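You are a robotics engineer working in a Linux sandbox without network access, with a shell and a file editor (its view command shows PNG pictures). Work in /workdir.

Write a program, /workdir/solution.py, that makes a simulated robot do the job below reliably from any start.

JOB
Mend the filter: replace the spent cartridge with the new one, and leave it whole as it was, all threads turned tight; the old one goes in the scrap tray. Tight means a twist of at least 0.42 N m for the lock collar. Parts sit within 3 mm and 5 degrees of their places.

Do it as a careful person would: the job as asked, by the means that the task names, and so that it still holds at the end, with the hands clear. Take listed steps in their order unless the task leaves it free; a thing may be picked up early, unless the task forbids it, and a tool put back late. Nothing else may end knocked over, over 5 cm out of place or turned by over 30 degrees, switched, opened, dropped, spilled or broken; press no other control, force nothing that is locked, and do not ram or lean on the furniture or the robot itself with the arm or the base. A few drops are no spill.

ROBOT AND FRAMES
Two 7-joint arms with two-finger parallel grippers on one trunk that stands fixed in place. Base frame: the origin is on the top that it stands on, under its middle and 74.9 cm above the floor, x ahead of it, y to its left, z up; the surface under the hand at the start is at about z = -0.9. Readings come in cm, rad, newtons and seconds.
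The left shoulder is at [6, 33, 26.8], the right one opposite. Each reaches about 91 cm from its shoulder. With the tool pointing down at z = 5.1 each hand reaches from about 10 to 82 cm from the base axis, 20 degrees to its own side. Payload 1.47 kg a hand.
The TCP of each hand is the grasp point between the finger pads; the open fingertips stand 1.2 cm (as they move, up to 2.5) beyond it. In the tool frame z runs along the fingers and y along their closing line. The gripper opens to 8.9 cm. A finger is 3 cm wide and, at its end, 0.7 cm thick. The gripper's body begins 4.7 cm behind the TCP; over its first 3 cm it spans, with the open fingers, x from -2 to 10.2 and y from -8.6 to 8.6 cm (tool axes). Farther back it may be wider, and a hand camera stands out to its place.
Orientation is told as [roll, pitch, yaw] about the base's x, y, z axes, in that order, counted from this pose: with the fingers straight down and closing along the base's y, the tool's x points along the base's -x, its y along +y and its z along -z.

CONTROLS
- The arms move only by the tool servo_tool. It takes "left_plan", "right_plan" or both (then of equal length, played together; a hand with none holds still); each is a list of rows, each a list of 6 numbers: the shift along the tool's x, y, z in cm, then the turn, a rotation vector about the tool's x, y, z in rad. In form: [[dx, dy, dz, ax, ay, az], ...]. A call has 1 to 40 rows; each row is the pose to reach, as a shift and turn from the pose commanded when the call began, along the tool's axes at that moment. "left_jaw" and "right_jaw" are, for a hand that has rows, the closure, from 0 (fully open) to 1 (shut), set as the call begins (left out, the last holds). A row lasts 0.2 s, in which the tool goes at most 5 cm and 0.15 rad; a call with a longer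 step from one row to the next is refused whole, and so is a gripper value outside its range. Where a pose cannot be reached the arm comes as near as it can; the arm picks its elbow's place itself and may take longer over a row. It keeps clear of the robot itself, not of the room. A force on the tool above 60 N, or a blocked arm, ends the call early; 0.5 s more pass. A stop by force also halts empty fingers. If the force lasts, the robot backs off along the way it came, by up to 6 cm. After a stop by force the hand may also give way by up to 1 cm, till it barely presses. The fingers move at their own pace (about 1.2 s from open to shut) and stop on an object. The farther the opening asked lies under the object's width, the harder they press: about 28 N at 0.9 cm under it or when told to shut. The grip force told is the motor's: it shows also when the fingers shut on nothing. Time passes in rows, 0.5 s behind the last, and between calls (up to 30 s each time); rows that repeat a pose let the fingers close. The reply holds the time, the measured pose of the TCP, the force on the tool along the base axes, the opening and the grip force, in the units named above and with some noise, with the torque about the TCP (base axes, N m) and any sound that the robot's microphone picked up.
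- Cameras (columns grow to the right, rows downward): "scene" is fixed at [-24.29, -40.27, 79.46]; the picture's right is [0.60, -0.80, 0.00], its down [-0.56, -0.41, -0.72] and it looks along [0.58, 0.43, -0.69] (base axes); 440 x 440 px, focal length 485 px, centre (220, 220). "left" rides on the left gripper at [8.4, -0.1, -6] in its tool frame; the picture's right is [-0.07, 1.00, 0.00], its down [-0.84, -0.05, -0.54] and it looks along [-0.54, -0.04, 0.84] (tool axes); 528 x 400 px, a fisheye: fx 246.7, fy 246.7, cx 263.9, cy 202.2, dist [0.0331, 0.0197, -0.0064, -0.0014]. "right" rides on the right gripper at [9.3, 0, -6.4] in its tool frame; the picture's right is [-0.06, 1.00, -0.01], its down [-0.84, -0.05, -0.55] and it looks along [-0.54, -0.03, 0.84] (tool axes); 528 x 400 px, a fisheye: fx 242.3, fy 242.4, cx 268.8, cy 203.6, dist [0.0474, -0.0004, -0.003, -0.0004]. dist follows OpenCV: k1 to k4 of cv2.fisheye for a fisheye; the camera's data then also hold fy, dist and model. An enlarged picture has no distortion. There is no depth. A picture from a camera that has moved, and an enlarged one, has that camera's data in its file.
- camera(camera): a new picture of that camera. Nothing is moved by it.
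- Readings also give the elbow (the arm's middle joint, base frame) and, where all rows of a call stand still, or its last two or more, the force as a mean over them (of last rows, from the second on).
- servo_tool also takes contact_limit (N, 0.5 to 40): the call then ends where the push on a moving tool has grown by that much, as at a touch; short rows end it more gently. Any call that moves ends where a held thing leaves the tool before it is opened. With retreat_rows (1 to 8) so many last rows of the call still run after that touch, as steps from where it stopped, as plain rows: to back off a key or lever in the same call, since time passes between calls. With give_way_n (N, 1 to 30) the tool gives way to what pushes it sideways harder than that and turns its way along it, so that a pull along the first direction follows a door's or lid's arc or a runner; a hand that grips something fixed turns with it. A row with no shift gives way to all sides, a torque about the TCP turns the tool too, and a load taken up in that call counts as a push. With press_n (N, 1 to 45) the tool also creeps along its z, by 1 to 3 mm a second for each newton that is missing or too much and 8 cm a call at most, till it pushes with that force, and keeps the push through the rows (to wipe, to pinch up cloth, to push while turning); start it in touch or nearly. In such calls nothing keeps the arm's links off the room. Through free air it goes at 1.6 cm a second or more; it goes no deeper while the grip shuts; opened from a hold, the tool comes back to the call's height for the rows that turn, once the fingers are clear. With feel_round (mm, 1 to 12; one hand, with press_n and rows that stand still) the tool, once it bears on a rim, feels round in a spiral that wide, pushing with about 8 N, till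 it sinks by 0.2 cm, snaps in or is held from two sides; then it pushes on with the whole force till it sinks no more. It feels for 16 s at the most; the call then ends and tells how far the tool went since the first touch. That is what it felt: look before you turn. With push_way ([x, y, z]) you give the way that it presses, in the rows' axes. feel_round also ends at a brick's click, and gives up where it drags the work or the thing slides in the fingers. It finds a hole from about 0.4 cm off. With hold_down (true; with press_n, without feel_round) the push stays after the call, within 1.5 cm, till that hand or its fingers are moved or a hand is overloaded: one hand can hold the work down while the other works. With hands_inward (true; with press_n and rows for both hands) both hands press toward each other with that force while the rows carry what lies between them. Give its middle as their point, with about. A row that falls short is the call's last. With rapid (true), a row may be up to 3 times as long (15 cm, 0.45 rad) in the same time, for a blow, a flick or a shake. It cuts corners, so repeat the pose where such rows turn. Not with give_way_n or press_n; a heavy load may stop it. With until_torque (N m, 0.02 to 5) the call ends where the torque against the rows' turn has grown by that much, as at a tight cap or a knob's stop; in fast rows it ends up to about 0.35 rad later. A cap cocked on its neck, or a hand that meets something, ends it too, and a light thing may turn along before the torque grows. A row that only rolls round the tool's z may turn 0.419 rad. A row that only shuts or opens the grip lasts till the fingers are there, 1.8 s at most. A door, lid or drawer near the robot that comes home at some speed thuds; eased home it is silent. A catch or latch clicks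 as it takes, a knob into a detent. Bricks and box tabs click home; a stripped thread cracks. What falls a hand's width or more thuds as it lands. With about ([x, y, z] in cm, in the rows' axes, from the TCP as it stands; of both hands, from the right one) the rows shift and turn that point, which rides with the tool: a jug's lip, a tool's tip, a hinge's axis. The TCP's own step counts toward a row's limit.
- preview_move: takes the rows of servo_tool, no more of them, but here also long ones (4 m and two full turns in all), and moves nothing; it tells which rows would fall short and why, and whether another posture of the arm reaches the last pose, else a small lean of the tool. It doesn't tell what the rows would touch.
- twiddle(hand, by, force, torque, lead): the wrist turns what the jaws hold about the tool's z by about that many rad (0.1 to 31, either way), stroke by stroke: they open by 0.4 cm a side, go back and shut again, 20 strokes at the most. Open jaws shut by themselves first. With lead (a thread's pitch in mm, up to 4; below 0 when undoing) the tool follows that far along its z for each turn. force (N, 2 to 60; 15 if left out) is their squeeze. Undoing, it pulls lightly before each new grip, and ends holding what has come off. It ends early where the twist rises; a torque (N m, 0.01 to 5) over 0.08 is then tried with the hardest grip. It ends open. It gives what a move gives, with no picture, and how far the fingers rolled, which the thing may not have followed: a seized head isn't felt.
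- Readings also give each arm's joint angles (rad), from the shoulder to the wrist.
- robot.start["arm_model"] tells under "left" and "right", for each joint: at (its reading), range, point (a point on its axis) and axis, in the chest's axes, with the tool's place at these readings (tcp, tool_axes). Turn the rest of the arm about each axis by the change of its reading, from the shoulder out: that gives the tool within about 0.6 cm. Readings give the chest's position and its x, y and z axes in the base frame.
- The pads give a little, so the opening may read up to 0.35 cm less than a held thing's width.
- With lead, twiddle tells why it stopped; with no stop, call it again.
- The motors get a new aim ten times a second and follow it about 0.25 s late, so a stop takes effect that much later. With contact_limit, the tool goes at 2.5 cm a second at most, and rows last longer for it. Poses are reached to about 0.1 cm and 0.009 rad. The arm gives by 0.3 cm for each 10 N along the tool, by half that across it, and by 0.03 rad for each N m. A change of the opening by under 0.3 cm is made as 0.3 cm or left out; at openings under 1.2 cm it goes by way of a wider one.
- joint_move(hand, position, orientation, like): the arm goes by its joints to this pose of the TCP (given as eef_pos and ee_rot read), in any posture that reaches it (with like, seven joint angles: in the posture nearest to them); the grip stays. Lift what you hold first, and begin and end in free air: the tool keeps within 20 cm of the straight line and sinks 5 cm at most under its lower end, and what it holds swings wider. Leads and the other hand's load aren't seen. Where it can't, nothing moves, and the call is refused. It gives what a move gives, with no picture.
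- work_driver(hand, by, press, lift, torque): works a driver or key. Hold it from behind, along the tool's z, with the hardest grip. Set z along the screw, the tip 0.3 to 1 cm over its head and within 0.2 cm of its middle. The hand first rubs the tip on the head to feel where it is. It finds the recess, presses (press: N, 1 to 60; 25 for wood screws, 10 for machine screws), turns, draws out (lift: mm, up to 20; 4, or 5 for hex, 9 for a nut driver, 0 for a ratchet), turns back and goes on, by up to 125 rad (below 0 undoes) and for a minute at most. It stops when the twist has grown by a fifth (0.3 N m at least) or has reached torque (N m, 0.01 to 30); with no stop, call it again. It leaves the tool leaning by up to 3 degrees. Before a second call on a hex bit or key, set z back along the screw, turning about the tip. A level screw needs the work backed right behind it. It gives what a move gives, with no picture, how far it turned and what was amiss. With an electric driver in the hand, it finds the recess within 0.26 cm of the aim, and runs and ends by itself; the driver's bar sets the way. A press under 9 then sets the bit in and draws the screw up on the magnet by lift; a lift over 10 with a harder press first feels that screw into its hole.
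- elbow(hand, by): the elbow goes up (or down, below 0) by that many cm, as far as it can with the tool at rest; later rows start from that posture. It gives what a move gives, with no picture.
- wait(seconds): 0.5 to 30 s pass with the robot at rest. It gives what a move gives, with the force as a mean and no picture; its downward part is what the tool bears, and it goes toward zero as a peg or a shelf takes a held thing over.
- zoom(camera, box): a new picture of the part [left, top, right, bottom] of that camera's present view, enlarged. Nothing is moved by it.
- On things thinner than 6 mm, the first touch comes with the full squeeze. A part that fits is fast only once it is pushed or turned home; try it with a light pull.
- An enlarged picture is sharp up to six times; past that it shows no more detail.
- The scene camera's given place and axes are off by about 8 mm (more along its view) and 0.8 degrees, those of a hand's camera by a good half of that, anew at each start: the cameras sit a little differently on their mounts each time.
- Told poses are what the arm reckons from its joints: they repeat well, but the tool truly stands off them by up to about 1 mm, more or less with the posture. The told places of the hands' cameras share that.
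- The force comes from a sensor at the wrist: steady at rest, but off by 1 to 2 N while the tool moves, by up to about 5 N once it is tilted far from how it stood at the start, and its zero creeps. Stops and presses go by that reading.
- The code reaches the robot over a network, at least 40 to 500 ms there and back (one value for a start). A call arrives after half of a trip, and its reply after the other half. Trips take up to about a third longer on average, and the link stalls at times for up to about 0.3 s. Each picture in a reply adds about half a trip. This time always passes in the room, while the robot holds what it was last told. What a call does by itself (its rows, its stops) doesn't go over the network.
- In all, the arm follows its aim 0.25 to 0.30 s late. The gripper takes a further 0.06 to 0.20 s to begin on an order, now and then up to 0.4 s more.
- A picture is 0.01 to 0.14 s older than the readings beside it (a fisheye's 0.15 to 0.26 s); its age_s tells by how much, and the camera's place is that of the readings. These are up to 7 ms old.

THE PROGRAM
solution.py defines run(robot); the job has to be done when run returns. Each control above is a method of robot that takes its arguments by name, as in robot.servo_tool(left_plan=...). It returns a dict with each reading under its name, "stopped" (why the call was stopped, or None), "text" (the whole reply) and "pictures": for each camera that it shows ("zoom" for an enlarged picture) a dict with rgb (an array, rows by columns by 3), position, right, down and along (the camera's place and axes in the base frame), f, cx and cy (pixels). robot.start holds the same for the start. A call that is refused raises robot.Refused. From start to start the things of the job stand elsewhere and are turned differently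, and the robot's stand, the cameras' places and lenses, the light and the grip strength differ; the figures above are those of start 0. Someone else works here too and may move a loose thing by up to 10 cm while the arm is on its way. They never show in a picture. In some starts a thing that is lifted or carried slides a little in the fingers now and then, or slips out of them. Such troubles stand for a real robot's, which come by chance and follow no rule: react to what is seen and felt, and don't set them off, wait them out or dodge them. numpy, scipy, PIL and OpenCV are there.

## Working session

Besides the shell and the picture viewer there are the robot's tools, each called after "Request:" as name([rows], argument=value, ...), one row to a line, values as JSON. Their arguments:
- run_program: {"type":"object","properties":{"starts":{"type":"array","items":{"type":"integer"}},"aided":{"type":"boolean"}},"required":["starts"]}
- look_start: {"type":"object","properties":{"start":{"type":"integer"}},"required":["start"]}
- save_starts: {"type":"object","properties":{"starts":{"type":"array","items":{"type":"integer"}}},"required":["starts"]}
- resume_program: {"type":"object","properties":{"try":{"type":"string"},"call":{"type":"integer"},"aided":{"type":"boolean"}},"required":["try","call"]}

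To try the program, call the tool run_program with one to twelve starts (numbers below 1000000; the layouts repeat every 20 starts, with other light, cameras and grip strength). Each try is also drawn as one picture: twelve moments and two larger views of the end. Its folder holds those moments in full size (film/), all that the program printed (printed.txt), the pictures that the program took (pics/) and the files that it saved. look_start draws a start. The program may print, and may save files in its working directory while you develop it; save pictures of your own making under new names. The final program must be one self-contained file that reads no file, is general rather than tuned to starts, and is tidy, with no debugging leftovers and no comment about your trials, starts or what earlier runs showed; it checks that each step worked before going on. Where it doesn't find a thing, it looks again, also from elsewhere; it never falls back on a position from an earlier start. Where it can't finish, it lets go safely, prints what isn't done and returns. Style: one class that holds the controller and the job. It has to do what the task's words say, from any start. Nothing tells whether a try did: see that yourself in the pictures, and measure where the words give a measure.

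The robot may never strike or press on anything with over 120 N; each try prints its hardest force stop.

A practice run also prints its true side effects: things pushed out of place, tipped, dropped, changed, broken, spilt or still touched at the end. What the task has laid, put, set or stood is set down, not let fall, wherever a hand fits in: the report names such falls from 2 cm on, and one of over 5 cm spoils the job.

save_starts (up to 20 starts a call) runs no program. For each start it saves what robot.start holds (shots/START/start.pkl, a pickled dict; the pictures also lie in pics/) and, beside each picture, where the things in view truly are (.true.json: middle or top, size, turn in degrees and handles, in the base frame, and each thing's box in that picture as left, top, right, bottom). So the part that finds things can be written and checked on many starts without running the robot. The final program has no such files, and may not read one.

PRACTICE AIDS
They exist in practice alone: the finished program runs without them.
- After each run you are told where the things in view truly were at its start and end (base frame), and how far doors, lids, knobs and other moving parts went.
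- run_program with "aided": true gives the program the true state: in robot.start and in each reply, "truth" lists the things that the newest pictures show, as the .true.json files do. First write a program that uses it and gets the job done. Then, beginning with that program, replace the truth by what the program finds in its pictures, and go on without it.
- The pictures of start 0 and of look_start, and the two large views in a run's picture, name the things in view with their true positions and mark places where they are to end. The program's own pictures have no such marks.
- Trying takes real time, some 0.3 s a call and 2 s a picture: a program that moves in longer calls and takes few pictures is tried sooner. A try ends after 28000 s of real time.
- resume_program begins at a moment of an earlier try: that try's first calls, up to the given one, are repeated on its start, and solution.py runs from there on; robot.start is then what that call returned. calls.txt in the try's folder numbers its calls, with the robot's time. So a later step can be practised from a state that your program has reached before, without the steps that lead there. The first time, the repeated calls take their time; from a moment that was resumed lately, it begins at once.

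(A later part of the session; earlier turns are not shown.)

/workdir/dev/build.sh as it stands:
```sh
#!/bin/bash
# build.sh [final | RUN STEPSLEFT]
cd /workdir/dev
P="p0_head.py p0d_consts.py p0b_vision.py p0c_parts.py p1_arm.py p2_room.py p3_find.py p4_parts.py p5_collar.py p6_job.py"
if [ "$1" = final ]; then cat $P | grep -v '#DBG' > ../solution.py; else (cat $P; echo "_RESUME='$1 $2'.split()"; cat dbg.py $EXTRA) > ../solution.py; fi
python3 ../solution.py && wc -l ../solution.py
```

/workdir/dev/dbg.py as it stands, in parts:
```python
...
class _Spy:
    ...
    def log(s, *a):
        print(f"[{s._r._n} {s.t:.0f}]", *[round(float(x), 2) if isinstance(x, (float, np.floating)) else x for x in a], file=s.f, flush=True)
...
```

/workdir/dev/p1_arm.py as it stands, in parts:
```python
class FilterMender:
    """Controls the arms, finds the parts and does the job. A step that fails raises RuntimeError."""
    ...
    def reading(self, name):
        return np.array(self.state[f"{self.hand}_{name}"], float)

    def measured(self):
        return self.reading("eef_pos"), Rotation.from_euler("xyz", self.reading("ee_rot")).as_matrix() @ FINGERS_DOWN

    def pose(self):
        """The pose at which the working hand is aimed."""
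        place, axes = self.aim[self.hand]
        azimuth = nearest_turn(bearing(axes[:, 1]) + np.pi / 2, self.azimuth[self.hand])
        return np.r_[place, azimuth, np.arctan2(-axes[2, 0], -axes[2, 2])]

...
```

Request:
run_program(starts=[72,73,74,75,76,77,78,79,80,81,82,83], aided=true)

```text
start 72: the program ran to its end; ended at 870 s after 588 calls; force stops 0; side effects: sf collar was turned back after it was tightened; picture: runs/026_start72/film.png
truly, at the start (base frame, cm): new cartridge middle [42.3, -13.2, 4.3], turned 95.0 degrees; filter bowl middle [33.7, -2.7, 10.4], turned -83.0 degrees; lock collar middle [33.7, -2.7, 5.0], turned -83.0 degrees; scrap top [25.2, 15.3, 0.2], turned -68.0 degrees; scrap tray middle [25.2, 15.3, 1.3], turned -68.0 degrees; leaflet middle [65.9, 5.9, 13.0], turned -75.0 degrees
truly, at the end (base frame, cm): new cartridge middle [33.6, -2.7, 8.4], turned 97.0 degrees; filter bowl middle [33.7, -2.7, 10.4], turned -83.0 degrees; lock collar middle [33.7, -2.7, 5.4], turned 125.0 degrees; spent cartridge middle [25.4, 15.3, 4.7], turned -80.0 degrees; scrap top [25.2, 15.3, 0.2], turned -68.0 degrees; leaflet middle [65.9, 5.9, 13.0], turned -75.0 degrees; scrap tray middle [25.2, 15.3, 1.3], turned -68.0 degrees
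Stopped: the fingers missed the collar. Not done: screw the lock collar tight.

start 73: the program ran to its end; ended at 697 s after 318 calls; force stops 0; side effects: none; picture: runs/026_start73/film.png
truly, at the start (base frame, cm): new cartridge middle [30.1, -14.1, 3.8], turned -160.0 degrees; filter bowl middle [31.4, 1.4, 9.5], turned -95.0 degrees; lock collar middle [31.4, 1.4, 4.5], turned -95.0 degrees; scrap top [31.6, 24.2, 0.0], turned -84.0 degrees; scrap tray middle [31.6, 24.2, 1.0], turned -84.0 degrees
truly, at the end (base frame, cm): new cartridge middle [31.4, 1.4, 7.7], turned -162.0 degrees; filter bowl middle [31.3, 1.3, 9.5], turned -120.0 degrees; lock collar middle [31.4, 1.4, 4.5], turned -47.0 degrees; spent cartridge middle [31.8, 24.3, 4.2], turned -91.0 degrees; scrap top [31.6, 24.2, 0.0], turned -84.0 degrees; leaflet middle [66.9, 7.2, 12.2], turned -88.0 degrees; scrap tray middle [31.6, 24.2, 1.0], turned -84.0 degrees

start 74: the program ran to its end; ended at 757 s after 455 calls; force stops 0; side effects: none; picture: runs/026_start74/film.png
truly, at the start (base frame, cm): new cartridge middle [26.4, -28.7, 3.6], turned 150.0 degrees; filter bowl middle [32.9, -8.3, 9.4], turned -93.0 degrees; lock collar middle [32.9, -8.3, 4.3], turned -93.0 degrees; scrap top [23.6, 6.7, -0.3], turned -120.0 degrees; leaflet middle [68.6, -18.9, 13.3], turned -92.0 degrees; scrap tray middle [23.6, 6.7, 0.7], turned -120.0 degrees
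truly, at the end (base frame, cm): new cartridge middle [33.0, -8.3, 7.5], turned 147.0 degrees; filter bowl middle [32.9, -8.3, 9.4], turned -95.0 degrees; lock collar middle [32.9, -8.3, 4.3], turned -56.0 degrees; spent cartridge middle [23.8, 6.7, 4.0], turned -96.0 degrees; scrap top [23.6, 6.8, -0.3], turned -120.0 degrees; scrap tray middle [23.6, 6.8, 0.7], turned -120.0 degrees; leaflet middle [68.6, -18.9, 13.3], turned -92.0 degrees

start 75: the program ran to its end; ended at 657 s after 359 calls; force stops 0; side effects: none; picture: runs/026_start75/film.png
truly, at the start (base frame, cm): new cartridge middle [29.5, -17.9, 3.9], turned -71.0 degrees; filter bowl middle [26.9, -9.7, 9.7], turned -75.0 degrees; lock collar middle [26.9, -9.7, 4.6], turned -75.0 degrees; scrap top [19.5, 12.0, -0.1], turned -81.0 degrees; leaflet middle [56.3, -3.0, 13.4], turned -65.0 degrees
truly, at the end (base frame, cm): new cartridge middle [26.8, -9.7, 7.8], turned -30.0 degrees; filter bowl middle [26.8, -9.7, 9.6], turned -108.0 degrees; lock collar middle [26.9, -9.7, 4.6], turned -69.0 degrees; spent cartridge middle [19.8, 12.2, 4.2], turned -76.0 degrees; scrap top [19.5, 12.0, -0.1], turned -81.0 degrees; leaflet middle [56.3, -3.0, 13.4], turned -65.0 degrees; scrap tray middle [19.5, 12.0, 1.0], turned -81.0 degrees

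start 76: the program ran to its end; ended at 485 s after 245 calls; force stops 0; side effects: none; picture: runs/026_start76/film.png
truly, at the start (base frame, cm): new cartridge middle [39.9, 3.0, 4.5], turned 24.0 degrees; filter bowl middle [32.2, 1.5, 10.8], turned -100.0 degrees; lock collar middle [32.2, 1.5, 5.3], turned -100.0 degrees; scrap top [37.0, 23.8, 0.2], turned -73.0 degrees; scrap tray middle [37.0, 23.8, 1.3], turned -73.0 degrees; leaflet middle [58.2, -15.0, 12.5], turned -107.0 degrees
truly, at the end (base frame, cm): new cartridge middle [44.5, -2.7, 1.8], turned 38.0 degrees; sediment screen middle [18.6, 7.5, 1.4], turned -97.0 degrees; filter bowl middle [26.2, -12.0, 5.3], turned -106.0 degrees; lock collar middle [26.2, -12.0, 0.9], turned 5.0 degrees; spent cartridge middle [36.8, 23.7, 4.9], turned -99.0 degrees; scrap top [37.1, 23.9, 0.2], turned -73.0 degrees; leaflet middle [58.5, -15.1, 12.5], turned -107.0 degrees; scrap tray middle [37.1, 23.9, 1.3], turned -73.0 degrees
Stopped: the new cartridge couldn't be put in its place. Not done: put the new cartridge in; put the screen back; put the bowl back; screw the lock collar tight.

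start 77: the program ran to its end; ended at 610 s after 319 calls; force stops 0; side effects: none; picture: runs/026_start77/film.png
truly, at the start (base frame, cm): new cartridge middle [17.6, -16.1, 3.5], turned -148.0 degrees; filter bowl middle [29.1, -3.7, 9.2], turned -96.0 degrees; lock collar middle [29.1, -3.7, 4.2], turned -96.0 degrees; scrap top [31.8, 12.8, -0.3], turned -93.0 degrees; leaflet middle [58.2, -9.5, 13.2], turned -110.0 degrees; scrap tray middle [31.8, 12.8, 0.7], turned -93.0 degrees
truly, at the end (base frame, cm): new cartridge middle [29.1, -3.7, 7.3], turned -151.0 degrees; filter bowl middle [29.1, -3.7, 9.2], turned -97.0 degrees; lock collar middle [29.1, -3.7, 4.2], turned -30.0 degrees; spent cartridge middle [31.9, 12.7, 3.9], turned -98.0 degrees; scrap top [31.8, 12.8, -0.3], turned -93.0 degrees; leaflet middle [58.2, -9.5, 13.2], turned -110.0 degrees; scrap tray middle [31.8, 12.8, 0.7], turned -93.0 degrees

start 78: the program ran to its end; ended at 728 s after 401 calls; force stops 0; side effects: none; picture: runs/026_start78/film.png
truly, at the start (base frame, cm): new cartridge middle [13.5, -3.2, 3.7], turned 137.0 degrees; filter bowl middle [20.4, -0.3, 9.6], turned -94.0 degrees; lock collar middle [20.4, -0.3, 4.4], turned -94.0 degrees; scrap top [34.9, 10.3, -0.2], turned -85.0 degrees; scrap tray middle [34.9, 10.3, 0.8], turned -85.0 degrees; leaflet middle [53.8, -1.1, 11.8], turned -101.0 degrees
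truly, at the end (base frame, cm): new cartridge middle [20.4, -0.3, 7.7], turned 136.0 degrees; filter bowl middle [20.5, -0.2, 9.6], turned -95.0 degrees; lock collar middle [20.4, -0.3, 4.4], turned -94.0 degrees; spent cartridge middle [35.0, 10.5, 4.1], turned -97.0 degrees; scrap top [34.9, 10.3, -0.2], turned -85.0 degrees; scrap tray middle [34.9, 10.3, 0.8], turned -85.0 degrees; leaflet middle [53.8, -1.1, 11.8], turned -101.0 degrees

start 79: the program ran to its end; ended at 807 s after 376 calls; force stops 0; side effects: none; picture: runs/026_start79/film.png
truly, at the start (base frame, cm): new cartridge middle [30.3, -11.7, 3.6], turned 28.0 degrees; filter bowl middle [24.7, 0.8, 9.5], turned -99.0 degrees; lock collar middle [24.7, 0.8, 4.3], turned -99.0 degrees; scrap top [14.5, 13.4, -0.3], turned -105.0 degrees; leaflet middle [50.7, -13.9, 12.9], turned -98.0 degrees; scrap tray middle [14.5, 13.4, 0.8], turned -105.0 degrees
truly, at the end (base frame, cm): new cartridge middle [24.6, 0.8, 7.6], turned 33.0 degrees; filter bowl middle [24.6, 0.8, 9.5], turned -97.0 degrees; lock collar middle [24.7, 0.8, 4.3], turned -52.0 degrees; spent cartridge middle [14.6, 13.5, 4.0], turned -123.0 degrees; scrap top [14.5, 13.4, -0.3], turned -105.0 degrees; leaflet middle [50.7, -13.9, 12.9], turned -98.0 degrees; scrap tray middle [14.5, 13.4, 0.8], turned -105.0 degrees

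start 80: the program ran to its end; ended at 710 s after 351 calls; force stops 0; side effects: none; picture: runs/026_start80/film.png
truly, at the start (base frame, cm): new cartridge middle [22.2, -19.1, 3.7], turned -70.0 degrees; filter bowl middle [20.7, -5.0, 9.7], turned -104.0 degrees; lock collar middle [20.7, -5.0, 4.4], turned -104.0 degrees; scrap top [37.9, 16.5, -0.5], turned -76.0 degrees; leaflet middle [46.2, -24.3, 12.6], turned -115.0 degrees; scrap tray middle [37.9, 16.5, 0.6], turned -76.0 degrees
truly, at the end (base frame, cm): new cartridge middle [20.7, -5.0, 7.8], turned -64.0 degrees; filter bowl middle [20.8, -5.0, 9.7], turned -107.0 degrees; lock collar middle [20.7, -5.0, 4.4], turned -69.0 degrees; spent cartridge middle [38.0, 16.5, 4.0], turned -100.0 degrees; scrap top [37.9, 16.5, -0.5], turned -76.0 degrees; leaflet middle [46.2, -24.3, 12.6], turned -115.0 degrees; scrap tray middle [37.9, 16.5, 0.6], turned -76.0 degrees

start 81: the program ran to its end; ended at 787 s after 385 calls; force stops 0; side effects: none; picture: runs/026_start81/film.png
truly, at the start (base frame, cm): new cartridge middle [25.8, -5.4, 3.7], turned 171.0 degrees; filter bowl middle [24.1, 2.9, 9.2], turned -84.0 degrees; lock collar middle [24.1, 2.9, 4.3], turned -84.0 degrees; scrap top [25.6, 22.2, 0.0], turned -104.0 degrees; leaflet middle [50.4, 3.7, 12.6], turned -97.0 degrees; scrap tray middle [25.6, 22.2, 1.1], turned -104.0 degrees
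truly, at the end (base frame, cm): new cartridge middle [24.1, 2.9, 7.4], turned -154.0 degrees; filter bowl middle [24.1, 2.8, 9.2], turned -85.0 degrees; lock collar middle [24.1, 2.9, 4.3], turned -83.0 degrees; spent cartridge middle [25.7, 22.2, 4.1], turned -86.0 degrees; scrap top [25.6, 22.2, 0.0], turned -104.0 degrees; leaflet middle [50.4, 3.7, 12.6], turned -97.0 degrees; scrap tray middle [25.6, 22.2, 1.1], turned -104.0 degrees

start 82: the program ran to its end; ended at 673 s after 351 calls; force stops 0; side effects: none; picture: runs/026_start82/film.png
truly, at the start (base frame, cm): new cartridge middle [26.8, -25.0, 3.3], turned 132.0 degrees; filter bowl middle [22.9, -4.0, 8.7], turned -85.0 degrees; lock collar middle [22.9, -4.0, 3.9], turned -85.0 degrees; scrap top [12.7, 6.8, -0.4], turned -87.0 degrees; leaflet middle [53.4, -10.4, 12.3], turned -103.0 degrees; scrap tray middle [12.7, 6.8, 0.7], turned -87.0 degrees
truly, at the end (base frame, cm): new cartridge middle [22.9, -4.1, 7.0], turned 137.0 degrees; filter bowl middle [22.8, -4.0, 8.7], turned -85.0 degrees; lock collar middle [22.9, -4.0, 3.9], turned -47.0 degrees; spent cartridge middle [12.9, 6.9, 3.7], turned -99.0 degrees; scrap top [12.7, 6.8, -0.4], turned -87.0 degrees; leaflet middle [53.4, -10.4, 12.3], turned -103.0 degrees; scrap tray middle [12.7, 6.8, 0.7], turned -87.0 degrees

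start 83: the program ran to its end; ended at 750 s after 375 calls; force stops 0; side effects: none; picture: runs/026_start83/film.png
truly, at the start (base frame, cm): new cartridge middle [34.9, -2.4, 4.1], turned 44.0 degrees; filter bowl middle [35.4, -11.5, 10.2], turned -80.0 degrees; lock collar middle [35.4, -11.5, 4.8], turned -80.0 degrees; scrap top [26.8, 11.4, -0.1], turned -106.0 degrees; scrap tray middle [26.8, 11.4, 1.0], turned -106.0 degrees; leaflet middle [66.2, -5.9, 12.9], turned -63.0 degrees
truly, at the end (base frame, cm): new cartridge middle [35.3, -11.5, 8.3], turned -45.0 degrees; filter bowl middle [35.3, -11.5, 10.3], turned -78.0 degrees; lock collar middle [35.4, -11.5, 4.8], turned -54.0 degrees; spent cartridge middle [26.8, 11.4, 4.5], turned -76.0 degrees; scrap top [26.8, 11.4, -0.1], turned -106.0 degrees; leaflet middle [66.2, -5.9, 12.9], turned -63.0 degrees; scrap tray middle [26.8, 11.4, 1.0], turned -106.0 degrees
```

```bash
cd /workdir && python3 dev/sum.py 026 | cut -c1-260 | head -120
```

```text
026_start72 elb 2 pull 11 8.0 [1.2] tops [-0.21, -0.02, -0.02, -0.03] fits [-1.0, 0.15, 0.35, 0.36, 0.24, 0.35, 0.27] sweep [-107.  -10.] sweep [-107.  -10.] 
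     253 short [33.29 -3.88  6.46 -1.87  0.83] [33.52 -3.95  6.49 -1.66  0.83] stopped in row 14 (right hand): the torque grew by the amount asked; the commanded pose is now the measured one 
     481 short [34.85 -2.99  6.12 -0.17  0.83] [35.44 -2.95  6.34 -0.17  0.82] None 
     483 short [34.83 -3.08  6.12 -0.23  0.83] [35.41 -3.1   6.35 -0.23  0.82] None 
     484 short [34.81 -3.16  6.12 -0.29  0.83] [35.36 -3.22  6.34 -0.3   0.83] None 
     530 short [34.84 -3.01  6.04 -0.17  0.83] [33.82 -2.97  5.71 -0.15  0.84] None 
     532 short [34.85 -2.95  6.04 -0.23  0.83] [33.97 -2.75  5.76 -0.22  0.84] None 
     533 short [34.83 -3.01  6.04 -0.28  0.83] [33.97 -2.77  5.76 -0.27  0.84] None 
     534 short [34.82 -3.07  6.03 -0.33  0.83] [34.13 -2.84  5.78 -0.33  0.84] None 
     585 short [34.86 -2.88  5.96 -0.17  0.83] [37.53 -3.53  6.87 -0.19  0.79] None
026_start73 elb 1 pull 12 5.7 [-2.6] tops [-0.07, -0.05, -0.01, -0.02] fits [0.13, 0.34, 0.29, 0.35, 0.25] sweep [-72.  25.] sweep [-101.   -4.] tight 19.1 1.0 
026_start74 elb 5 pull 12 9.7 [-0.6] tops [0.77, -0.01, 0.01, -0.0] fits [0.05, 0.37, 0.28, 0.28, 0.25] sweep [-101.   -3.] sweep [-101.   -3.] 
     278 short [32.79 -9.47  4.97 -1.76  0.83] [34.19 -8.84  5.06 -0.45  0.83] stopped in row 5 (right hand): the torque grew by the amount asked; the commanded pose is now the measured one tight 19.43 0.88 
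026_start75 elb 12 pull 11 14.0 [0.3] tops [-0.0, 0.01, 0.02, 0.01] fits [-1.0, -1.0, 0.16, 0.34, 0.33, 0.36, 0.3, 0.39, 0.4] sweep [-84.  14.] 
     248 short [26.82 -9.76 22.96  1.59  0.  ] [ 32.77 -23.23  20.01   1.55  -0.  ] stopped in row 5 (right hand): the held thing left the tool; the commanded pose is now the measured one 
     249 carried REL [-0.05, 0.23, 13.38, 0.0] 
     251 LOST REL [-0.03, 0.26, 13.39, 0.0] 
     251 LOST [ 32.77 -23.22  20.02] F [-0.3  0.5  0.2] gap 3.4 0.0 REL (array([-0.03,  0.26, 13.39]), 0) sweep [-84.  14.] tight 18.18 0.81 
026_start76 elb 1 pull 16 7.8 [1.0] tops [-0.18] fits [0.23, 0.34, 0.3, 0.01, 0.45, 0.47, 0.44, 0.44, 0.43, 0.42, 0.44, 0.45, 0.42] sweep [133. 208.] 
     193 short [31.98  1.39 13.51  0.32  0.  ] [35.38  2.11 13.49  0.34 -0.  ] stopped in row 6 (right hand): the held thing left the tool; the commanded pose is now the measured one 
     194 carried REL [6.85, 7.62, 10.62, 90.0] 
     196 LOST REL [6.88, 7.63, 10.6, 90.0] 
     196 LOST [35.38  2.11 13.5 ] F [0.4 0.  0. ] gap 2.91 0.1 REL (array([ 6.88,  7.63, 10.6 ]), 90) 
     203 ! TIGHT 4.1 -0.09 
     205 ! MISSED new cartridge [ 0.06  0.03  2.79 -0.   -0.01] 6.53 
     207 ! TIGHT -0.06 4.13 
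     209 ! TIGHT 4.09 -0.08 
     211 ! MISSED new cartridge [-0.01 -0.02  2.92 -0.    0.  ] 6.53 
     213 ! TIGHT -0.09 4.13 
     215 ! TIGHT 4.13 -0.06 
     217 ! MISSED new cartridge [ 0.13  0.01  2.81  0.   -0.01] 6.53 
     219 ! TIGHT -0.05 4.15 
     221 ! TIGHT 4.12 -0.07 
     223 ! MISSED new cartridge [ 0.07  0.    2.68 -0.   -0.  ] 6.53 
     225 ! TIGHT -0.04 4.14 
     227 ! TIGHT 4.14 -0.08 
     229 ! MISSED new cartridge [-0.01  0.03  2.44  0.   -0.  ] 6.53 
     231 ! TIGHT -0.07 4.13 
     233 ! TIGHT 4.12 -0.05 
     235 ! MISSED new cartridge [ 0.04 -0.01  2.4  -0.    0.  ] 6.53 
     237 ! TIGHT -0.03 4.16 
     239 ! TIGHT 4.16 -0.1 
     241 ! MISSED new cartridge [ 0.    0.05  2.25  0.   -0.  ] 6.53
026_start77 elb 2 pull 13 11.5 [-0.3] tops [-0.06, 0.01, 0.02, -0.0] fits [0.25, 0.38, 0.27, 0.35, 0.25] sweep [-97.   0.] sweep [-97.   0.] tight 20.82 0.97 
026_start78 elb 5 pull 18 9.7 [-0.1] tops [-0.13, 0.01, 0.03, -0.01] fits [0.15, 0.27, 0.25, 0.36, 0.05, 0.27, 0.32, 0.36, 0.38] sweep [-77.  -8.] 
     243 ! MOVED sediment screen [13.0, -10.7, 0.9] [11.4, -1.2, 0.9] 0 hand [20.41 -0.21 17.41] 
     246 ! TIGHT 2.77 -0.75 
     248 ! TIGHT -0.74 -0.88 
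     255 ! TIGHT -0.88 1.97 sweep [-77.  -3.] tight 21.5 0.83 
026_start79 elb 5 pull 20 8.2 [0.0] tops [0.57, 0.03, 0.04, 0.03] fits [-1.0, 0.11, 0.33, 0.41, 0.36, 0.38] sweep [-8. 61.] 
     277 lowered REL [0.16, 0.03, -0.33, 0.0] sweep [-88.  10.] tight 23.4 1.39 
026_start80 elb 5 pull 18 12.1 [0.2] tops [-0.13, -0.0, -0.01, -0.04] fits [0.17, 0.31, 0.27, 0.29, 0.22] sweep [-29.  39.] sweep [-69.  28.] tight 20.62 0.92 
026_start81 elb 6 pull 16 11.5 [0.2] tops [-0.34, -0.0, 0.01, -0.03] fits [-1.0, 0.15, 0.34, 0.35, 0.36, 0.39, 0.34] sweep [-92. -34.] 
     155 short [24.11  2.84 21.9  -0.55  0.  ] [24.07  2.82 16.39 -0.55 -0.  ] stopped in row 12 (right hand): the held thing left the tool; the commanded pose is now the measured one 
     157 LOST REL [-0.02, 0.0, 5.18, 0.0] 
     157 LOST [24.07  2.82 16.39] F [-0.2 -0.1  0.2] gap 3.2 0.0 REL (array([-0.02,  0.  ,  5.18]), 0) 
     217 ! TIGHT 3.34 2.5 sweep [-92. -34.] tight 15.68 0.86 
026_start82 elb 6 pull 14 12.6 [0.2] tops [0.09, 0.04, 0.03, 0.0] fits [-1.0, -1.0, 0.22, 0.4, 0.42, 0.41, 0.32] sweep [-78.  14.] sweep [-78.  20.] 
     306 short [23.53 -5.08  4.56 -1.06  0.83] [23.93 -4.7   4.54 -0.61  0.83] stopped in row 9 (right hand): the torque grew by the amount asked; the commanded pose is now the measured one tight 21.7 0.86 
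026_start83 elb 5 pull 11 12.0 [2.9] tops [-0.62, -0.04, -0.02, -0.02] fits [-1.0, 0.22, 0.4, 0.43, -1.0, 0.45, 0.43, 0.46, 0.39, 0.36, 0.4, 0.33, 0.36] sweep [-107.  -15.] 
     169 carry REL [0.09, 0.13, 0.97, 0.0] 
     170 short [ 35.23 -11.56  13.21   1.38   0.  ] [35.12 -9.79 13.24  1.39 -0.  ] stopped in row 7 (right hand): the held thing left the tool; the commanded pose is now the measured one 
     171 carried REL [11.59, 1.41, 10.56, 90.0] 
     173 LOST REL [12.66, 0.89, 10.53, 90.0] 
     173 LOST [35.12 -9.8  13.23] F [ 0.4 -0.5  0.1] gap 2.8 0.1 REL (array([12.66,  0.89, 10.53]), 90) 
     184 gripped REL [0.13, 0.09, 0.07, 90.0] 
     187 carry REL [0.1, 0.05, 0.04, 90.0] 
     187 ! TIGHT -0.72 3.49 
     189 carried REL [-0.35, 0.12, -0.16, 1.0] 
     192 lowered REL [-0.37, 0.12, -0.15, 1.0] 
     205 carry REL [0.1, 0.03, 2.57, 1.0] 
     207 carried REL [-0.09, 0.15, 2.51, 1.0] 
     210 lowered REL [-0.06, 0.1, 2.59, 1.0] 
     218 carry REL [0.11, 0.1, 2.46, 7.0] 
     220 carried REL [-0.02, 0.04, 2.44, 7.0] 
     223 lowered REL [-0.08, 0.08, 2.46, 7.0] 
     225 ! MOVED new cartridge [45.8, -22.1, 4.3] [46.1, -21.1, 4.1] 0 hand [ 45.74 -22.03   7.97] sweep [-107.  -10.] tight 16.98 0.81 
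```

```bash
cd /workdir && sed -n '/== 2 /,$p' runs/026_start72/log.txt | cut -c1-200 | awk '!/^\[[0-9]+ [0-9]+\]      [0-9]/ || (NR%4==0)' | head -150
```

```text
[224 415] == 2 put the bowl back call 223
[226 417]   fit bowl 51 0.27 [ 27.64 -16.29  -0.21] [-0.    0.    1.03]
[230 425]    gripped [ 27.64 -16.27   6.98] F [ 0.4 -0.6  0.5] gap 4.6 24.8 REL (array([0.07, 0.01, 0.03]), 0)
[231 428]       T filter bowl [27.8, -16.3, 7.6] tilt 0 [2.3, 12.8]
[231 428]       T lock collar [27.7, -16.2, 2.2] tilt 0 [1.2, 3.2]
[233 429]    carry [ 27.69 -16.31   9.5 ] F [ 0.7 -0.2 -1.1] gap 4.6 25.0 REL (array([ 0.01, -0.01,  0.05]), 0)
[234 433]       T filter bowl [33.6, -2.7, 22.2] tilt 0 [17.0, 27.5]
[234 433]       T lock collar [33.6, -2.6, 16.9] tilt 0 [15.8, 17.9]
[235 433]    carried [33.53 -2.66 24.19] F [ 0.5 -0.4 -0.7] gap 4.6 25.1 REL (array([0.07, 0.02, 0.04]), 0)
[237 441]       T filter bowl [33.6, -2.8, 11.2] tilt 0 [5.9, 16.4]
[237 441]       T lock collar [33.7, -2.7, 5.9] tilt 0 [4.8, 6.9]
[237 441]   short [33.57 -2.69 11.73 -0.22  0.  ] [33.56 -2.73 13.12 -0.22 -0.  ] stopped in row 32 (right hand): TOUCH
[238 441]    lowered [33.56 -2.73 13.12] F [ 0.6 -0.3 -0.4] gap 4.6 25.4 REL (array([ 0.03, -0.04, -0.03]), 0)
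[238 441]   left 0.79
[240 446]       T filter bowl [33.7, -2.7, 10.4] tilt 0 [5.1, 15.7]
[240 446]   short [33.56 -2.73 13.12 -0.22 -0.  ] [33.63 -2.65 12.37 -0.22 -0.  ] None
[240 446]   pressed 6 [ 0.06  0.04  0.04 -0.   -0.  ] [ 0.  -0.8  6.1]
[241 451]   pressed 2 [ 0.02  0.01  0.05 -0.   -0.  ] [ 0.  -0.6  2.8]
[242 451]    seated [33.59 -2.68 12.38] F [ 0.  -0.6  2.8] gap 4.6 24.8 REL (array([ 0.01, -0.  ,  0.03]), 1)
[248 461]   short [33.57 -2.69 15.08 -0.22  0.  ] [33.58 -2.68 18.05 -0.22 -0.  ] stopped in row 12 (right hand): TOUCH
[249 462]   top -0.03
[249 462] == 1 screw the lock collar tight call 248
[249 462] sweep [-107.  -10.]
[252 474]   stroke 0.0 0.02 0.04 [ 0.   2.9 -1.1] 6.12
[253 478]   short [33.29 -3.88  6.46 -1.87  0.83] [33.52 -3.95  6.49 -1.66  0.83] stopped in row 14 (right hand): the torque grew by the amount asked; the commanded pose is now the measured one
[255 480]      1.54 0.4
[259 484]      1.62 0.41
[263 488]      1.7 0.44
[266 495]   stroke 1.7 0.06 0.04 [-1.2  0.8 -0.5] 6.16
[269 498]      1.88 -0.01
[273 502]      2.12 -0.03
[277 507]      2.36 0.05
[281 511]      2.6 0.11
[285 515]      2.72 0.25
[289 520]      2.8 0.25
[293 524]      2.88 0.31
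[297 528]      2.96 0.29
[301 532]      3.04 0.33
[305 536]      3.12 0.34
[309 541]      3.2 0.38
[313 545]      3.28 0.41
[317 550]      3.36 0.39
[322 559]   stroke 3.4 0.07 0.04 [-1.7 -1.9  0. ] 6.07
[323 560]      3.46 -0.01
[327 564]      3.7 -0.02
[331 568]      3.94 0.05
[335 573]      4.18 0.13
[339 577]      4.42 0.17
[343 581]      4.54 0.28
[347 586]      4.62 0.31
[351 590]      4.7 0.31
[355 594]      4.78 0.32
[359 598]      4.86 0.34
[363 603]      4.94 0.34
[367 607]      5.02 0.4
[371 611]      5.1 0.38
[374 618]   stroke 5.1 0.06 0.04 [-2.  -2.1  0. ] 6.12
[377 621]      5.28 0.01
[381 626]      5.52 0.02
[385 630]      5.76 0.09
[389 634]      6.0 0.15
[393 638]      6.2 0.22
[397 642]      6.28 0.26
[401 647]      6.36 0.31
[405 651]      6.44 0.32
[409 655]      6.52 0.33
[413 660]      6.6 0.36
[417 664]      6.68 0.39
[421 668]      6.76 0.38
[426 678]   stroke 6.8 0.03 0.01 [-2.2 -2.5 -0.1] 6.16
[427 679]      6.86 0.05
[431 683]      7.1 0.01
[435 687]      7.34 0.09
[439 691]      7.58 0.16
[443 696]      7.78 0.25
[447 700]      7.86 0.33
[451 704]      7.94 0.31
[455 708]      8.02 0.33
[459 713]      8.1 0.34
[463 717]      8.18 0.36
[467 721]      8.26 0.38
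[471 725]      8.34 0.43
[475 730]      8.42 0.41
[479 734]      8.5 0.42
[481 739]   short [34.85 -2.99  6.12 -0.17  0.83] [35.44 -2.95  6.34 -0.17  0.82] None
[482 741]   stroke 8.5 0.06 0.05 [-1.2  0.5 -0.7] 6.07
[483 742]   short [34.83 -3.08  6.12 -0.23  0.83] [35.41 -3.1   6.35 -0.23  0.82] None
[483 742]      8.56 0.04
[484 743]   short [34.81 -3.16  6.12 -0.29  0.83] [35.36 -3.22  6.34 -0.3   0.83] None
[486 745]      8.75 -0.01
[490 750]      8.99 -0.02
[494 754]      9.23 0.08
[498 758]      9.47 0.19
[502 762]      9.67 0.25
[506 767]      9.75 0.3
[510 771]      9.83 0.34
[514 775]      9.91 0.37
[518 779]      9.99 0.34
[522 784]      10.07 0.35
[526 788]      10.15 0.35
[530 795]   short [34.84 -3.01  6.04 -0.17  0.83] [33.82 -2.97  5.71 -0.15  0.84] None
[531 797]   stroke 10.19 0.04 0.11 [0.7 5.3 0.1] 6.12
[532 798]   short [34.85 -2.95  6.04 -0.23  0.83] [33.97 -2.75  5.76 -0.22  0.84] None
[533 799]   short [34.83 -3.01  6.04 -0.28  0.83] [33.97 -2.77  5.76 -0.27  0.84] None
[533 799]      10.29 0.05
[534 800]   short [34.82 -3.07  6.03 -0.33  0.83] [34.13 -2.84  5.78 -0.33  0.84] None
[536 802]      10.46 0.04
[540 807]      10.7 0.13
[544 811]      10.94 0.13
[548 815]      11.14 0.2
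[552 820]      11.26 0.24
[556 824]      11.34 0.27
[560 828]      11.42 0.3
[564 832]      11.5 0.3
[568 836]      11.58 0.33
[572 841]      11.66 0.37
[576 845]      11.74 0.36
[580 849]      11.82 0.34
[585 862]   short [34.86 -2.88  5.96 -0.17  0.83] [37.53 -3.53  6.87 -0.19  0.79] None
```

View /workdir/runs/026_start72/film.png

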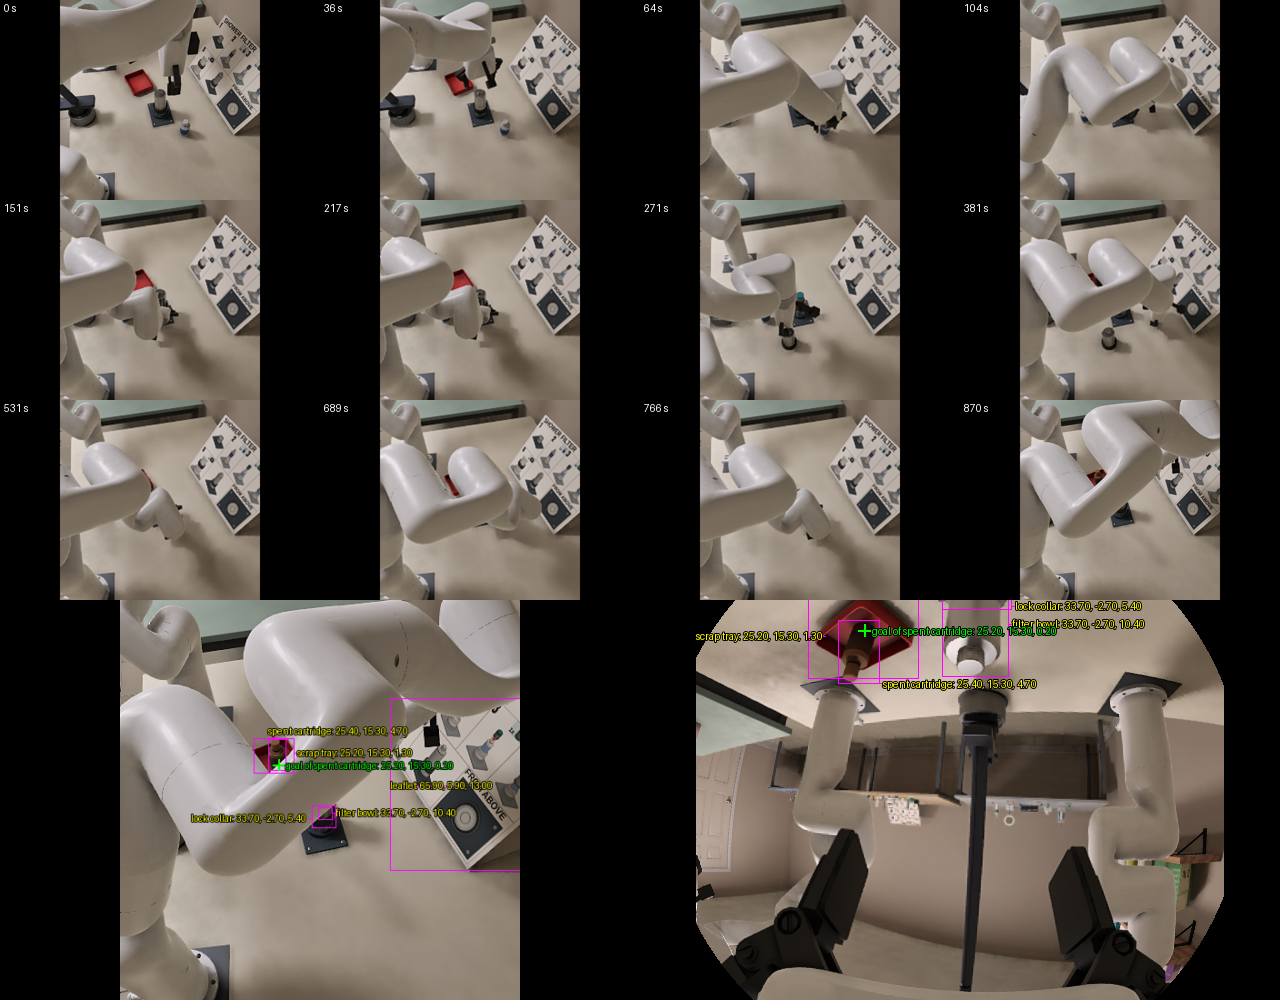

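```bash
cd /workdir && ls runs/026_start72 | head -30; sed -n '250,266p' runs/026_start72/calls.txt | cut -c1-330; grep -n "pull\|elbow" runs/026_start72/log.txt | cut -c1-200
```

```text
calls.txt
film
film.png
log.txt
pics
printed.txt
solution.py
state1.pkl
state10.pkl
state11.pkl
state2.pkl
state3.pkl
state4.pkl
state5.pkl
state6.pkl
state7.pkl
state8.pkl
state9.pkl
views.pkl
250 471.9 s servo_tool
251 473.9 s servo_tool
252 477.6 s servo_tool
253 478.6 s servo_tool
254 479.7 s servo_tool
255 480.8 s servo_tool
256 481.8 s servo_tool
257 482.9 s servo_tool
258 483.9 s servo_tool
259 485.0 s servo_tool
260 486.1 s servo_tool
261 487.1 s servo_tool
262 488.2 s servo_tool
263 489.4 s servo_tool
264 493.1 s servo_tool
265 495.1 s servo_tool
266 496.1 s servo_tool
8:[4 7]   elbow -9.58 [ -2.5 -43.3  53.4] [ 0.78 -0.64 -0.26  2.14 -0.15  1.62 -2.23] [0.04 0.02 0.01] None
16:[31 54]   elbow -17.25 [ -3.89 -47.42  50.89] [ 0.89 -0.8  -0.24  2.23 -0.17  1.69 -2.2 ] [ 0.    0.01 -0.01] None
29:[54 106]   pull 12.1 0.03 [ 0.04 -0.01] [  4.1   5.7 -12.5] [0.38 0.58 0.18 1.87 0.42 1.38 0.5 ]
30:[60 119]   pull 10.2 0.02 [ 0.1  -0.03] [  1.4   4.8 -10.8] [0.36 0.58 0.2  1.87 0.41 1.38 0.51]
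31:[66 132]   pull 11.7 0.01 [ 0.11 -0.03] [  0.    5.8 -12.6] [0.37 0.58 0.18 1.86 0.42 1.39 0.5 ]
32:[72 145]   pull 11.0 0.06 [ 0.09 -0.03] [ -2.    6.2 -11.5] [0.35 0.58 0.21 1.87 0.41 1.39 0.51]
33:[78 158]   pull 11.5 0.0 [ 0.09 -0.03] [  0.5   5.4 -12.3] [0.34 0.58 0.22 1.87 0.41 1.38 0.52]
34:[84 171]   pull 8.0 0.09 [ 0.09 -0.03] [-1.5  5.9 -8.6] [0.33 0.58 0.24 1.87 0.39 1.39 0.52]
35:[90 184]   pull 12.4 0.01 [ 0.07 -0.02] [  0.4   4.7 -12.9] [0.31 0.58 0.25 1.87 0.39 1.38 0.53]
36:[96 198]   pull 10.1 0.04 [ 0.07 -0.02] [ -1.5   6.9 -10.9] [0.3  0.58 0.27 1.87 0.39 1.38 0.53]
37:[102 211]   pull 12.1 0.03 [ 0.05 -0.02] [  1.9   5.3 -12.7] [0.29 0.58 0.27 1.87 0.38 1.38 0.54]
38:[108 224]   pull 13.0 -0.02 [ 0.07 -0.02] [  1.3   4.5 -13.7] [0.29 0.57 0.28 1.88 0.38 1.38 0.55]
40:[114 237]   pull 1.2 0.38 [ 0.07 -0.02] [-1.5  1.  -1.8] [0.28 0.57 0.29 1.87 0.38 1.38 0.55]
```

```bash
cd /workdir && cat > dev/x4.py <<'E'
_play=FilterMender.play; _n=[0]
def _p(self,path,**k):
    r=_play(self,path,**k); place,axes=self.measured()
    self.log('P',len(path),self.pose(),'miss',place-self.aim['right'][0],100*Rotation.from_matrix(axes@self.aim['right'][1].T).as_rotvec(),'F',self.reading('force'),'M',self.reading('ft_torque'),self.reading('finger_gap'),self.reading('joint angles'))
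    _n[0]+=1
    if _n[0]==70: raise RuntimeError('enough')
    return r
FilterMender.play=_p
E
EXTRA=x4.py dev/build.sh 026_start72 1
```

```text
1166 ../solution.py
```

Request:
resume_program(try="026_start72", call=248, aided=true)

```text
start 72: the program ran to its end; ended at 560 s after 76 calls; force stops 0; side effects: none; picture: runs/027_start72/film.png
truly, at the start (base frame, cm): new cartridge middle [42.3, -13.2, 4.3], turned 95.0 degrees; filter bowl middle [33.7, -2.7, 10.4], turned -83.0 degrees; lock collar middle [33.7, -2.7, 5.0], turned -83.0 degrees; scrap top [25.2, 15.3, 0.2], turned -68.0 degrees; scrap tray middle [25.2, 15.3, 1.3], turned -68.0 degrees; leaflet middle [65.9, 5.9, 13.0], turned -75.0 degrees
truly, at the end (base frame, cm): new cartridge middle [33.6, -2.7, 8.4], turned 97.0 degrees; filter bowl middle [33.7, -2.7, 10.4], turned -83.0 degrees; lock collar middle [33.7, -2.7, 5.7], turned 72.0 degrees; spent cartridge middle [25.4, 15.3, 4.7], turned -80.0 degrees; scrap top [25.2, 15.3, 0.2], turned -68.0 degrees; scrap tray middle [25.2, 15.3, 1.3], turned -68.0 degrees; leaflet middle [65.9, 5.9, 13.0], turned -75.0 degrees
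Stopped: enough. Not done: screw the lock collar tight.
```

```bash
cd /workdir && grep " P \|stroke" runs/027_start72/log.txt | cut -c1-220 | awk 'NR<8 || NR%3==0 || /stroke/'
```

```text
[2 466] P 9 [37.03 -3.27 18.63 -0.17  0.83] miss [-0.03  0.04 -0.01] [-0.07  0.15  0.01] F [-1.4  0.7 -1.3] M [-0.03  0.    0.04] 8.84 [0.23 0.43 0.31 1.71 0.39 1.67 0.63]
[3 472] P 27 [34.86 -2.93  6.54 -0.17  0.83] miss [ 0.02 -0.04  0.  ] [-0.08  0.08  0.08] F [-0.6  0.5 -1.1] M [-0.01  0.06  0.03] 8.84 [0.27 0.58 0.3  1.87 0.37 1.38 0.55]
[4 474]   stroke 0.0 0.03 0.05 [ 0.1  3.3 -1.1] 6.12
[5 478] P 15 [33.66 -3.98  6.49 -1.57  0.83] miss [0. 0. 0.] [0. 0. 0.] F [ 3.9 -0.8 -0.5] M [0.11 0.35 0.38] 6.12 [0.19 0.05 0.38 2.67 1.7  0.66 0.58]
[6 479] P 2 [33.63 -3.9   6.46 -1.59  0.83] miss [-0.   -0.08  0.02] [-0.11 -0.34  0.25] F [ 2.8 -2.9 -0.8] M [0.15 0.24 0.38] 6.12 [0.2  0.05 0.39 2.67 1.73 0.65 0.58]
[7 480] P 2 [33.61 -3.9   6.46 -1.61  0.83] miss [ 0.   -0.08  0.02] [-0.12 -0.47  0.6 ] F [ 2.3 -3.2 -0.7] M [0.13 0.01 0.38] 6.12 [0.2  0.04 0.39 2.68 1.76 0.64 0.57]
[8 481] P 2 [33.58 -3.9   6.46 -1.63  0.83] miss [-0.03 -0.07  0.01] [-0.33 -0.59  0.36] F [ 2.8 -3.  -0.8] M [0.15 0.04 0.42] 6.12 [0.2  0.04 0.39 2.68 1.79 0.63 0.56]
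[10 483] P 2 [33.53 -3.89  6.45 -1.67  0.83] miss [-0.03 -0.08  0.01] [-0.37 -0.71  0.21] F [ 3.  -3.3 -0.7] M [0.1  0.02 0.4 ] 6.12 [0.21 0.03 0.4  2.69 1.86 0.61 0.55]
[13 486] P 2 [33.46 -3.88  6.45 -1.73  0.83] miss [-0.02 -0.08  0.01] [-0.39 -0.56  0.36] F [ 2.8 -3.6 -0.7] M [0.14 0.02 0.42] 6.12 [0.23 0.01 0.41 2.71 1.95 0.58 0.53]
[16 489] P 2 [33.39 -3.87  6.45 -1.79  0.83] miss [-0.01 -0.07  0.02] [-0.05 -0.68  0.18] F [ 2.7 -3.2 -0.3] M [-0.02  0.1   0.37] 6.12 [0.24 0.01 0.43 2.72 2.06 0.55 0.5 ]
[19 492] P 2 [33.31 -3.85  6.44 -1.85  0.83] miss [-0.03 -0.07  0.01] [-0.24 -0.49  0.43] F [ 1.6 -3.  -0.5] M [0.09 0.05 0.43] 6.12 [ 0.26 -0.    0.44  2.72  2.17  0.52  0.47]
[23 500]   stroke 1.7 0.03 0.07 [-0.8  0.6 -0.9] 6.16
[26 504] P 2 [34.81 -3.07  6.44 -0.35  0.83] miss [ 0.04 -0.04 -0.01] [-0.23 -0.24  0.12] F [-1.1 -0.9 -1.5] M [0.04 0.09 0.05] 6.16 [0.23 0.52 0.29 1.98 0.48 1.28 0.59]
[29 507] P 2 [34.72 -3.27  6.43 -0.53  0.83] miss [ 0.05 -0.07  0.01] [-0.27 -0.19  0.12] F [-0.4 -1.  -1.3] M [0.06 0.14 0.07] 6.16 [0.2  0.45 0.29 2.1  0.6  1.19 0.62]
[32 510] P 2 [34.59 -3.45  6.42 -0.71  0.83] miss [ 0.05 -0.07  0.  ] [-0.35 -0.1   0.09] F [-0.4 -3.6 -0.3] M [0.11 0.17 0.16] 6.16 [0.17 0.37 0.29 2.21 0.74 1.09 0.64]
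[35 513] P 2 [34.43 -3.6   6.41 -0.89  0.83] miss [ 0.03 -0.09 -0.01] [-0.36 -0.03  0.19] F [-0.4 -3.8 -1. ] M [0.16 0.23 0.19] 6.16 [0.15 0.3  0.29 2.33 0.89 0.99 0.65]
[38 516] P 2 [34.25 -3.72  6.4  -1.07  0.83] miss [ 0.03 -0.09  0.02] [-0.27  0.08  0.29] F [ 0.4 -4.  -0.9] M [0.16 0.27 0.24] 6.16 [0.14 0.23 0.31 2.43 1.06 0.9  0.65]
[41 520] P 2 [34.09 -3.8   6.39 -1.21  0.83] miss [ 0.02 -0.06  0.02] [-0.54  0.01 -0.01] F [ 2.  -3.5 -1.2] M [0.19 0.27 0.28] 6.16 [0.14 0.18 0.32 2.51 1.22 0.83 0.64]
[44 523] P 2 [34.02 -3.82  6.39 -1.27  0.83] miss [ 0.04 -0.09 -0.  ] [-0.46  0.14  0.47] F [ 0.9 -3.8 -1.1] M [0.19 0.26 0.35] 6.16 [0.15 0.15 0.33 2.54 1.28 0.8  0.64]
[47 526] P 2 [33.95 -3.84  6.39 -1.33  0.83] miss [-0.   -0.09  0.01] [-0.34  0.12  0.09] F [ 1.1 -3.9 -0.8] M [0.14 0.27 0.35] 6.16 [0.15 0.13 0.34 2.57 1.36 0.77 0.63]
[50 529] P 2 [33.88 -3.86  6.39 -1.39  0.83] miss [ 0.01 -0.09  0.  ] [-0.53  0.11 -0.01] F [ 0.5 -5.8 -0.9] M [0.19 0.28 0.36] 6.16 [0.16 0.11 0.35 2.6  1.44 0.74 0.62]
[53 532] P 2 [33.81 -3.87  6.38 -1.45  0.83] miss [ 0.02 -0.11 -0.01] [-0.38  0.63  0.41] F [ 1.4 -3.5 -1.1] M [0.2  0.57 0.38] 6.16 [0.17 0.1  0.36 2.62 1.51 0.72 0.62]
[56 535] P 2 [33.74 -3.87  6.38 -1.51  0.83] miss [ 0.   -0.1  -0.01] [-0.56  1.05  0.35] F [ 0.8 -5.4 -0.6] M [0.17 0.54 0.34] 6.16 [0.18 0.08 0.37 2.64 1.59 0.69 0.61]
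[59 538] P 2 [33.66 -3.88  6.38 -1.57  0.83] miss [ 0.02 -0.09  0.  ] [-0.3   1.15  0.02] F [ 1.7 -5.6 -0.4] M [0.2  0.8  0.36] 6.16 [0.19 0.06 0.38 2.66 1.68 0.66 0.6 ]
[62 542] P 2 [33.59 -3.88  6.37 -1.63  0.83] miss [-0.01 -0.11 -0.01] [-0.33  1.17  0.22] F [-0.1 -5.7 -0.5] M [0.24 0.81 0.43] 6.16 [0.2  0.04 0.39 2.68 1.77 0.63 0.59]
[65 545] P 2 [33.51 -3.87  6.37 -1.69  0.83] miss [-0.   -0.09 -0.01] [0.04 1.15 0.03] F [ 0.5 -5.4 -0.1] M [0.25 0.77 0.44] 6.16 [0.21 0.03 0.41 2.69 1.87 0.61 0.57]
[68 548] P 2 [33.44 -3.86  6.37 -1.75  0.83] miss [-0.   -0.09 -0.02] [-0.09  1.18  0.02] F [ 0.1 -5.4  0.2] M [0.2  0.84 0.46] 6.16 [0.23 0.02 0.42 2.71 1.97 0.57 0.55]
[71 551] P 2 [33.37 -3.84  6.37 -1.81  0.83] miss [ 0.   -0.08 -0.03] [-0.02  1.19  0.12] F [ 0.9 -3.2 -0.4] M [0.21 0.79 0.41] 6.16 [0.24 0.01 0.43 2.71 2.07 0.55 0.52]
[74 554] P 2 [33.3  -3.82  6.36 -1.87  0.83] miss [-0.02 -0.07 -0.01] [ 0.06  1.19 -0.18] F [ 1.2 -3.3  0.4] M [0.21 0.88 0.45] 6.16 [0.26 0.   0.44 2.72 2.18 0.52 0.49]
```

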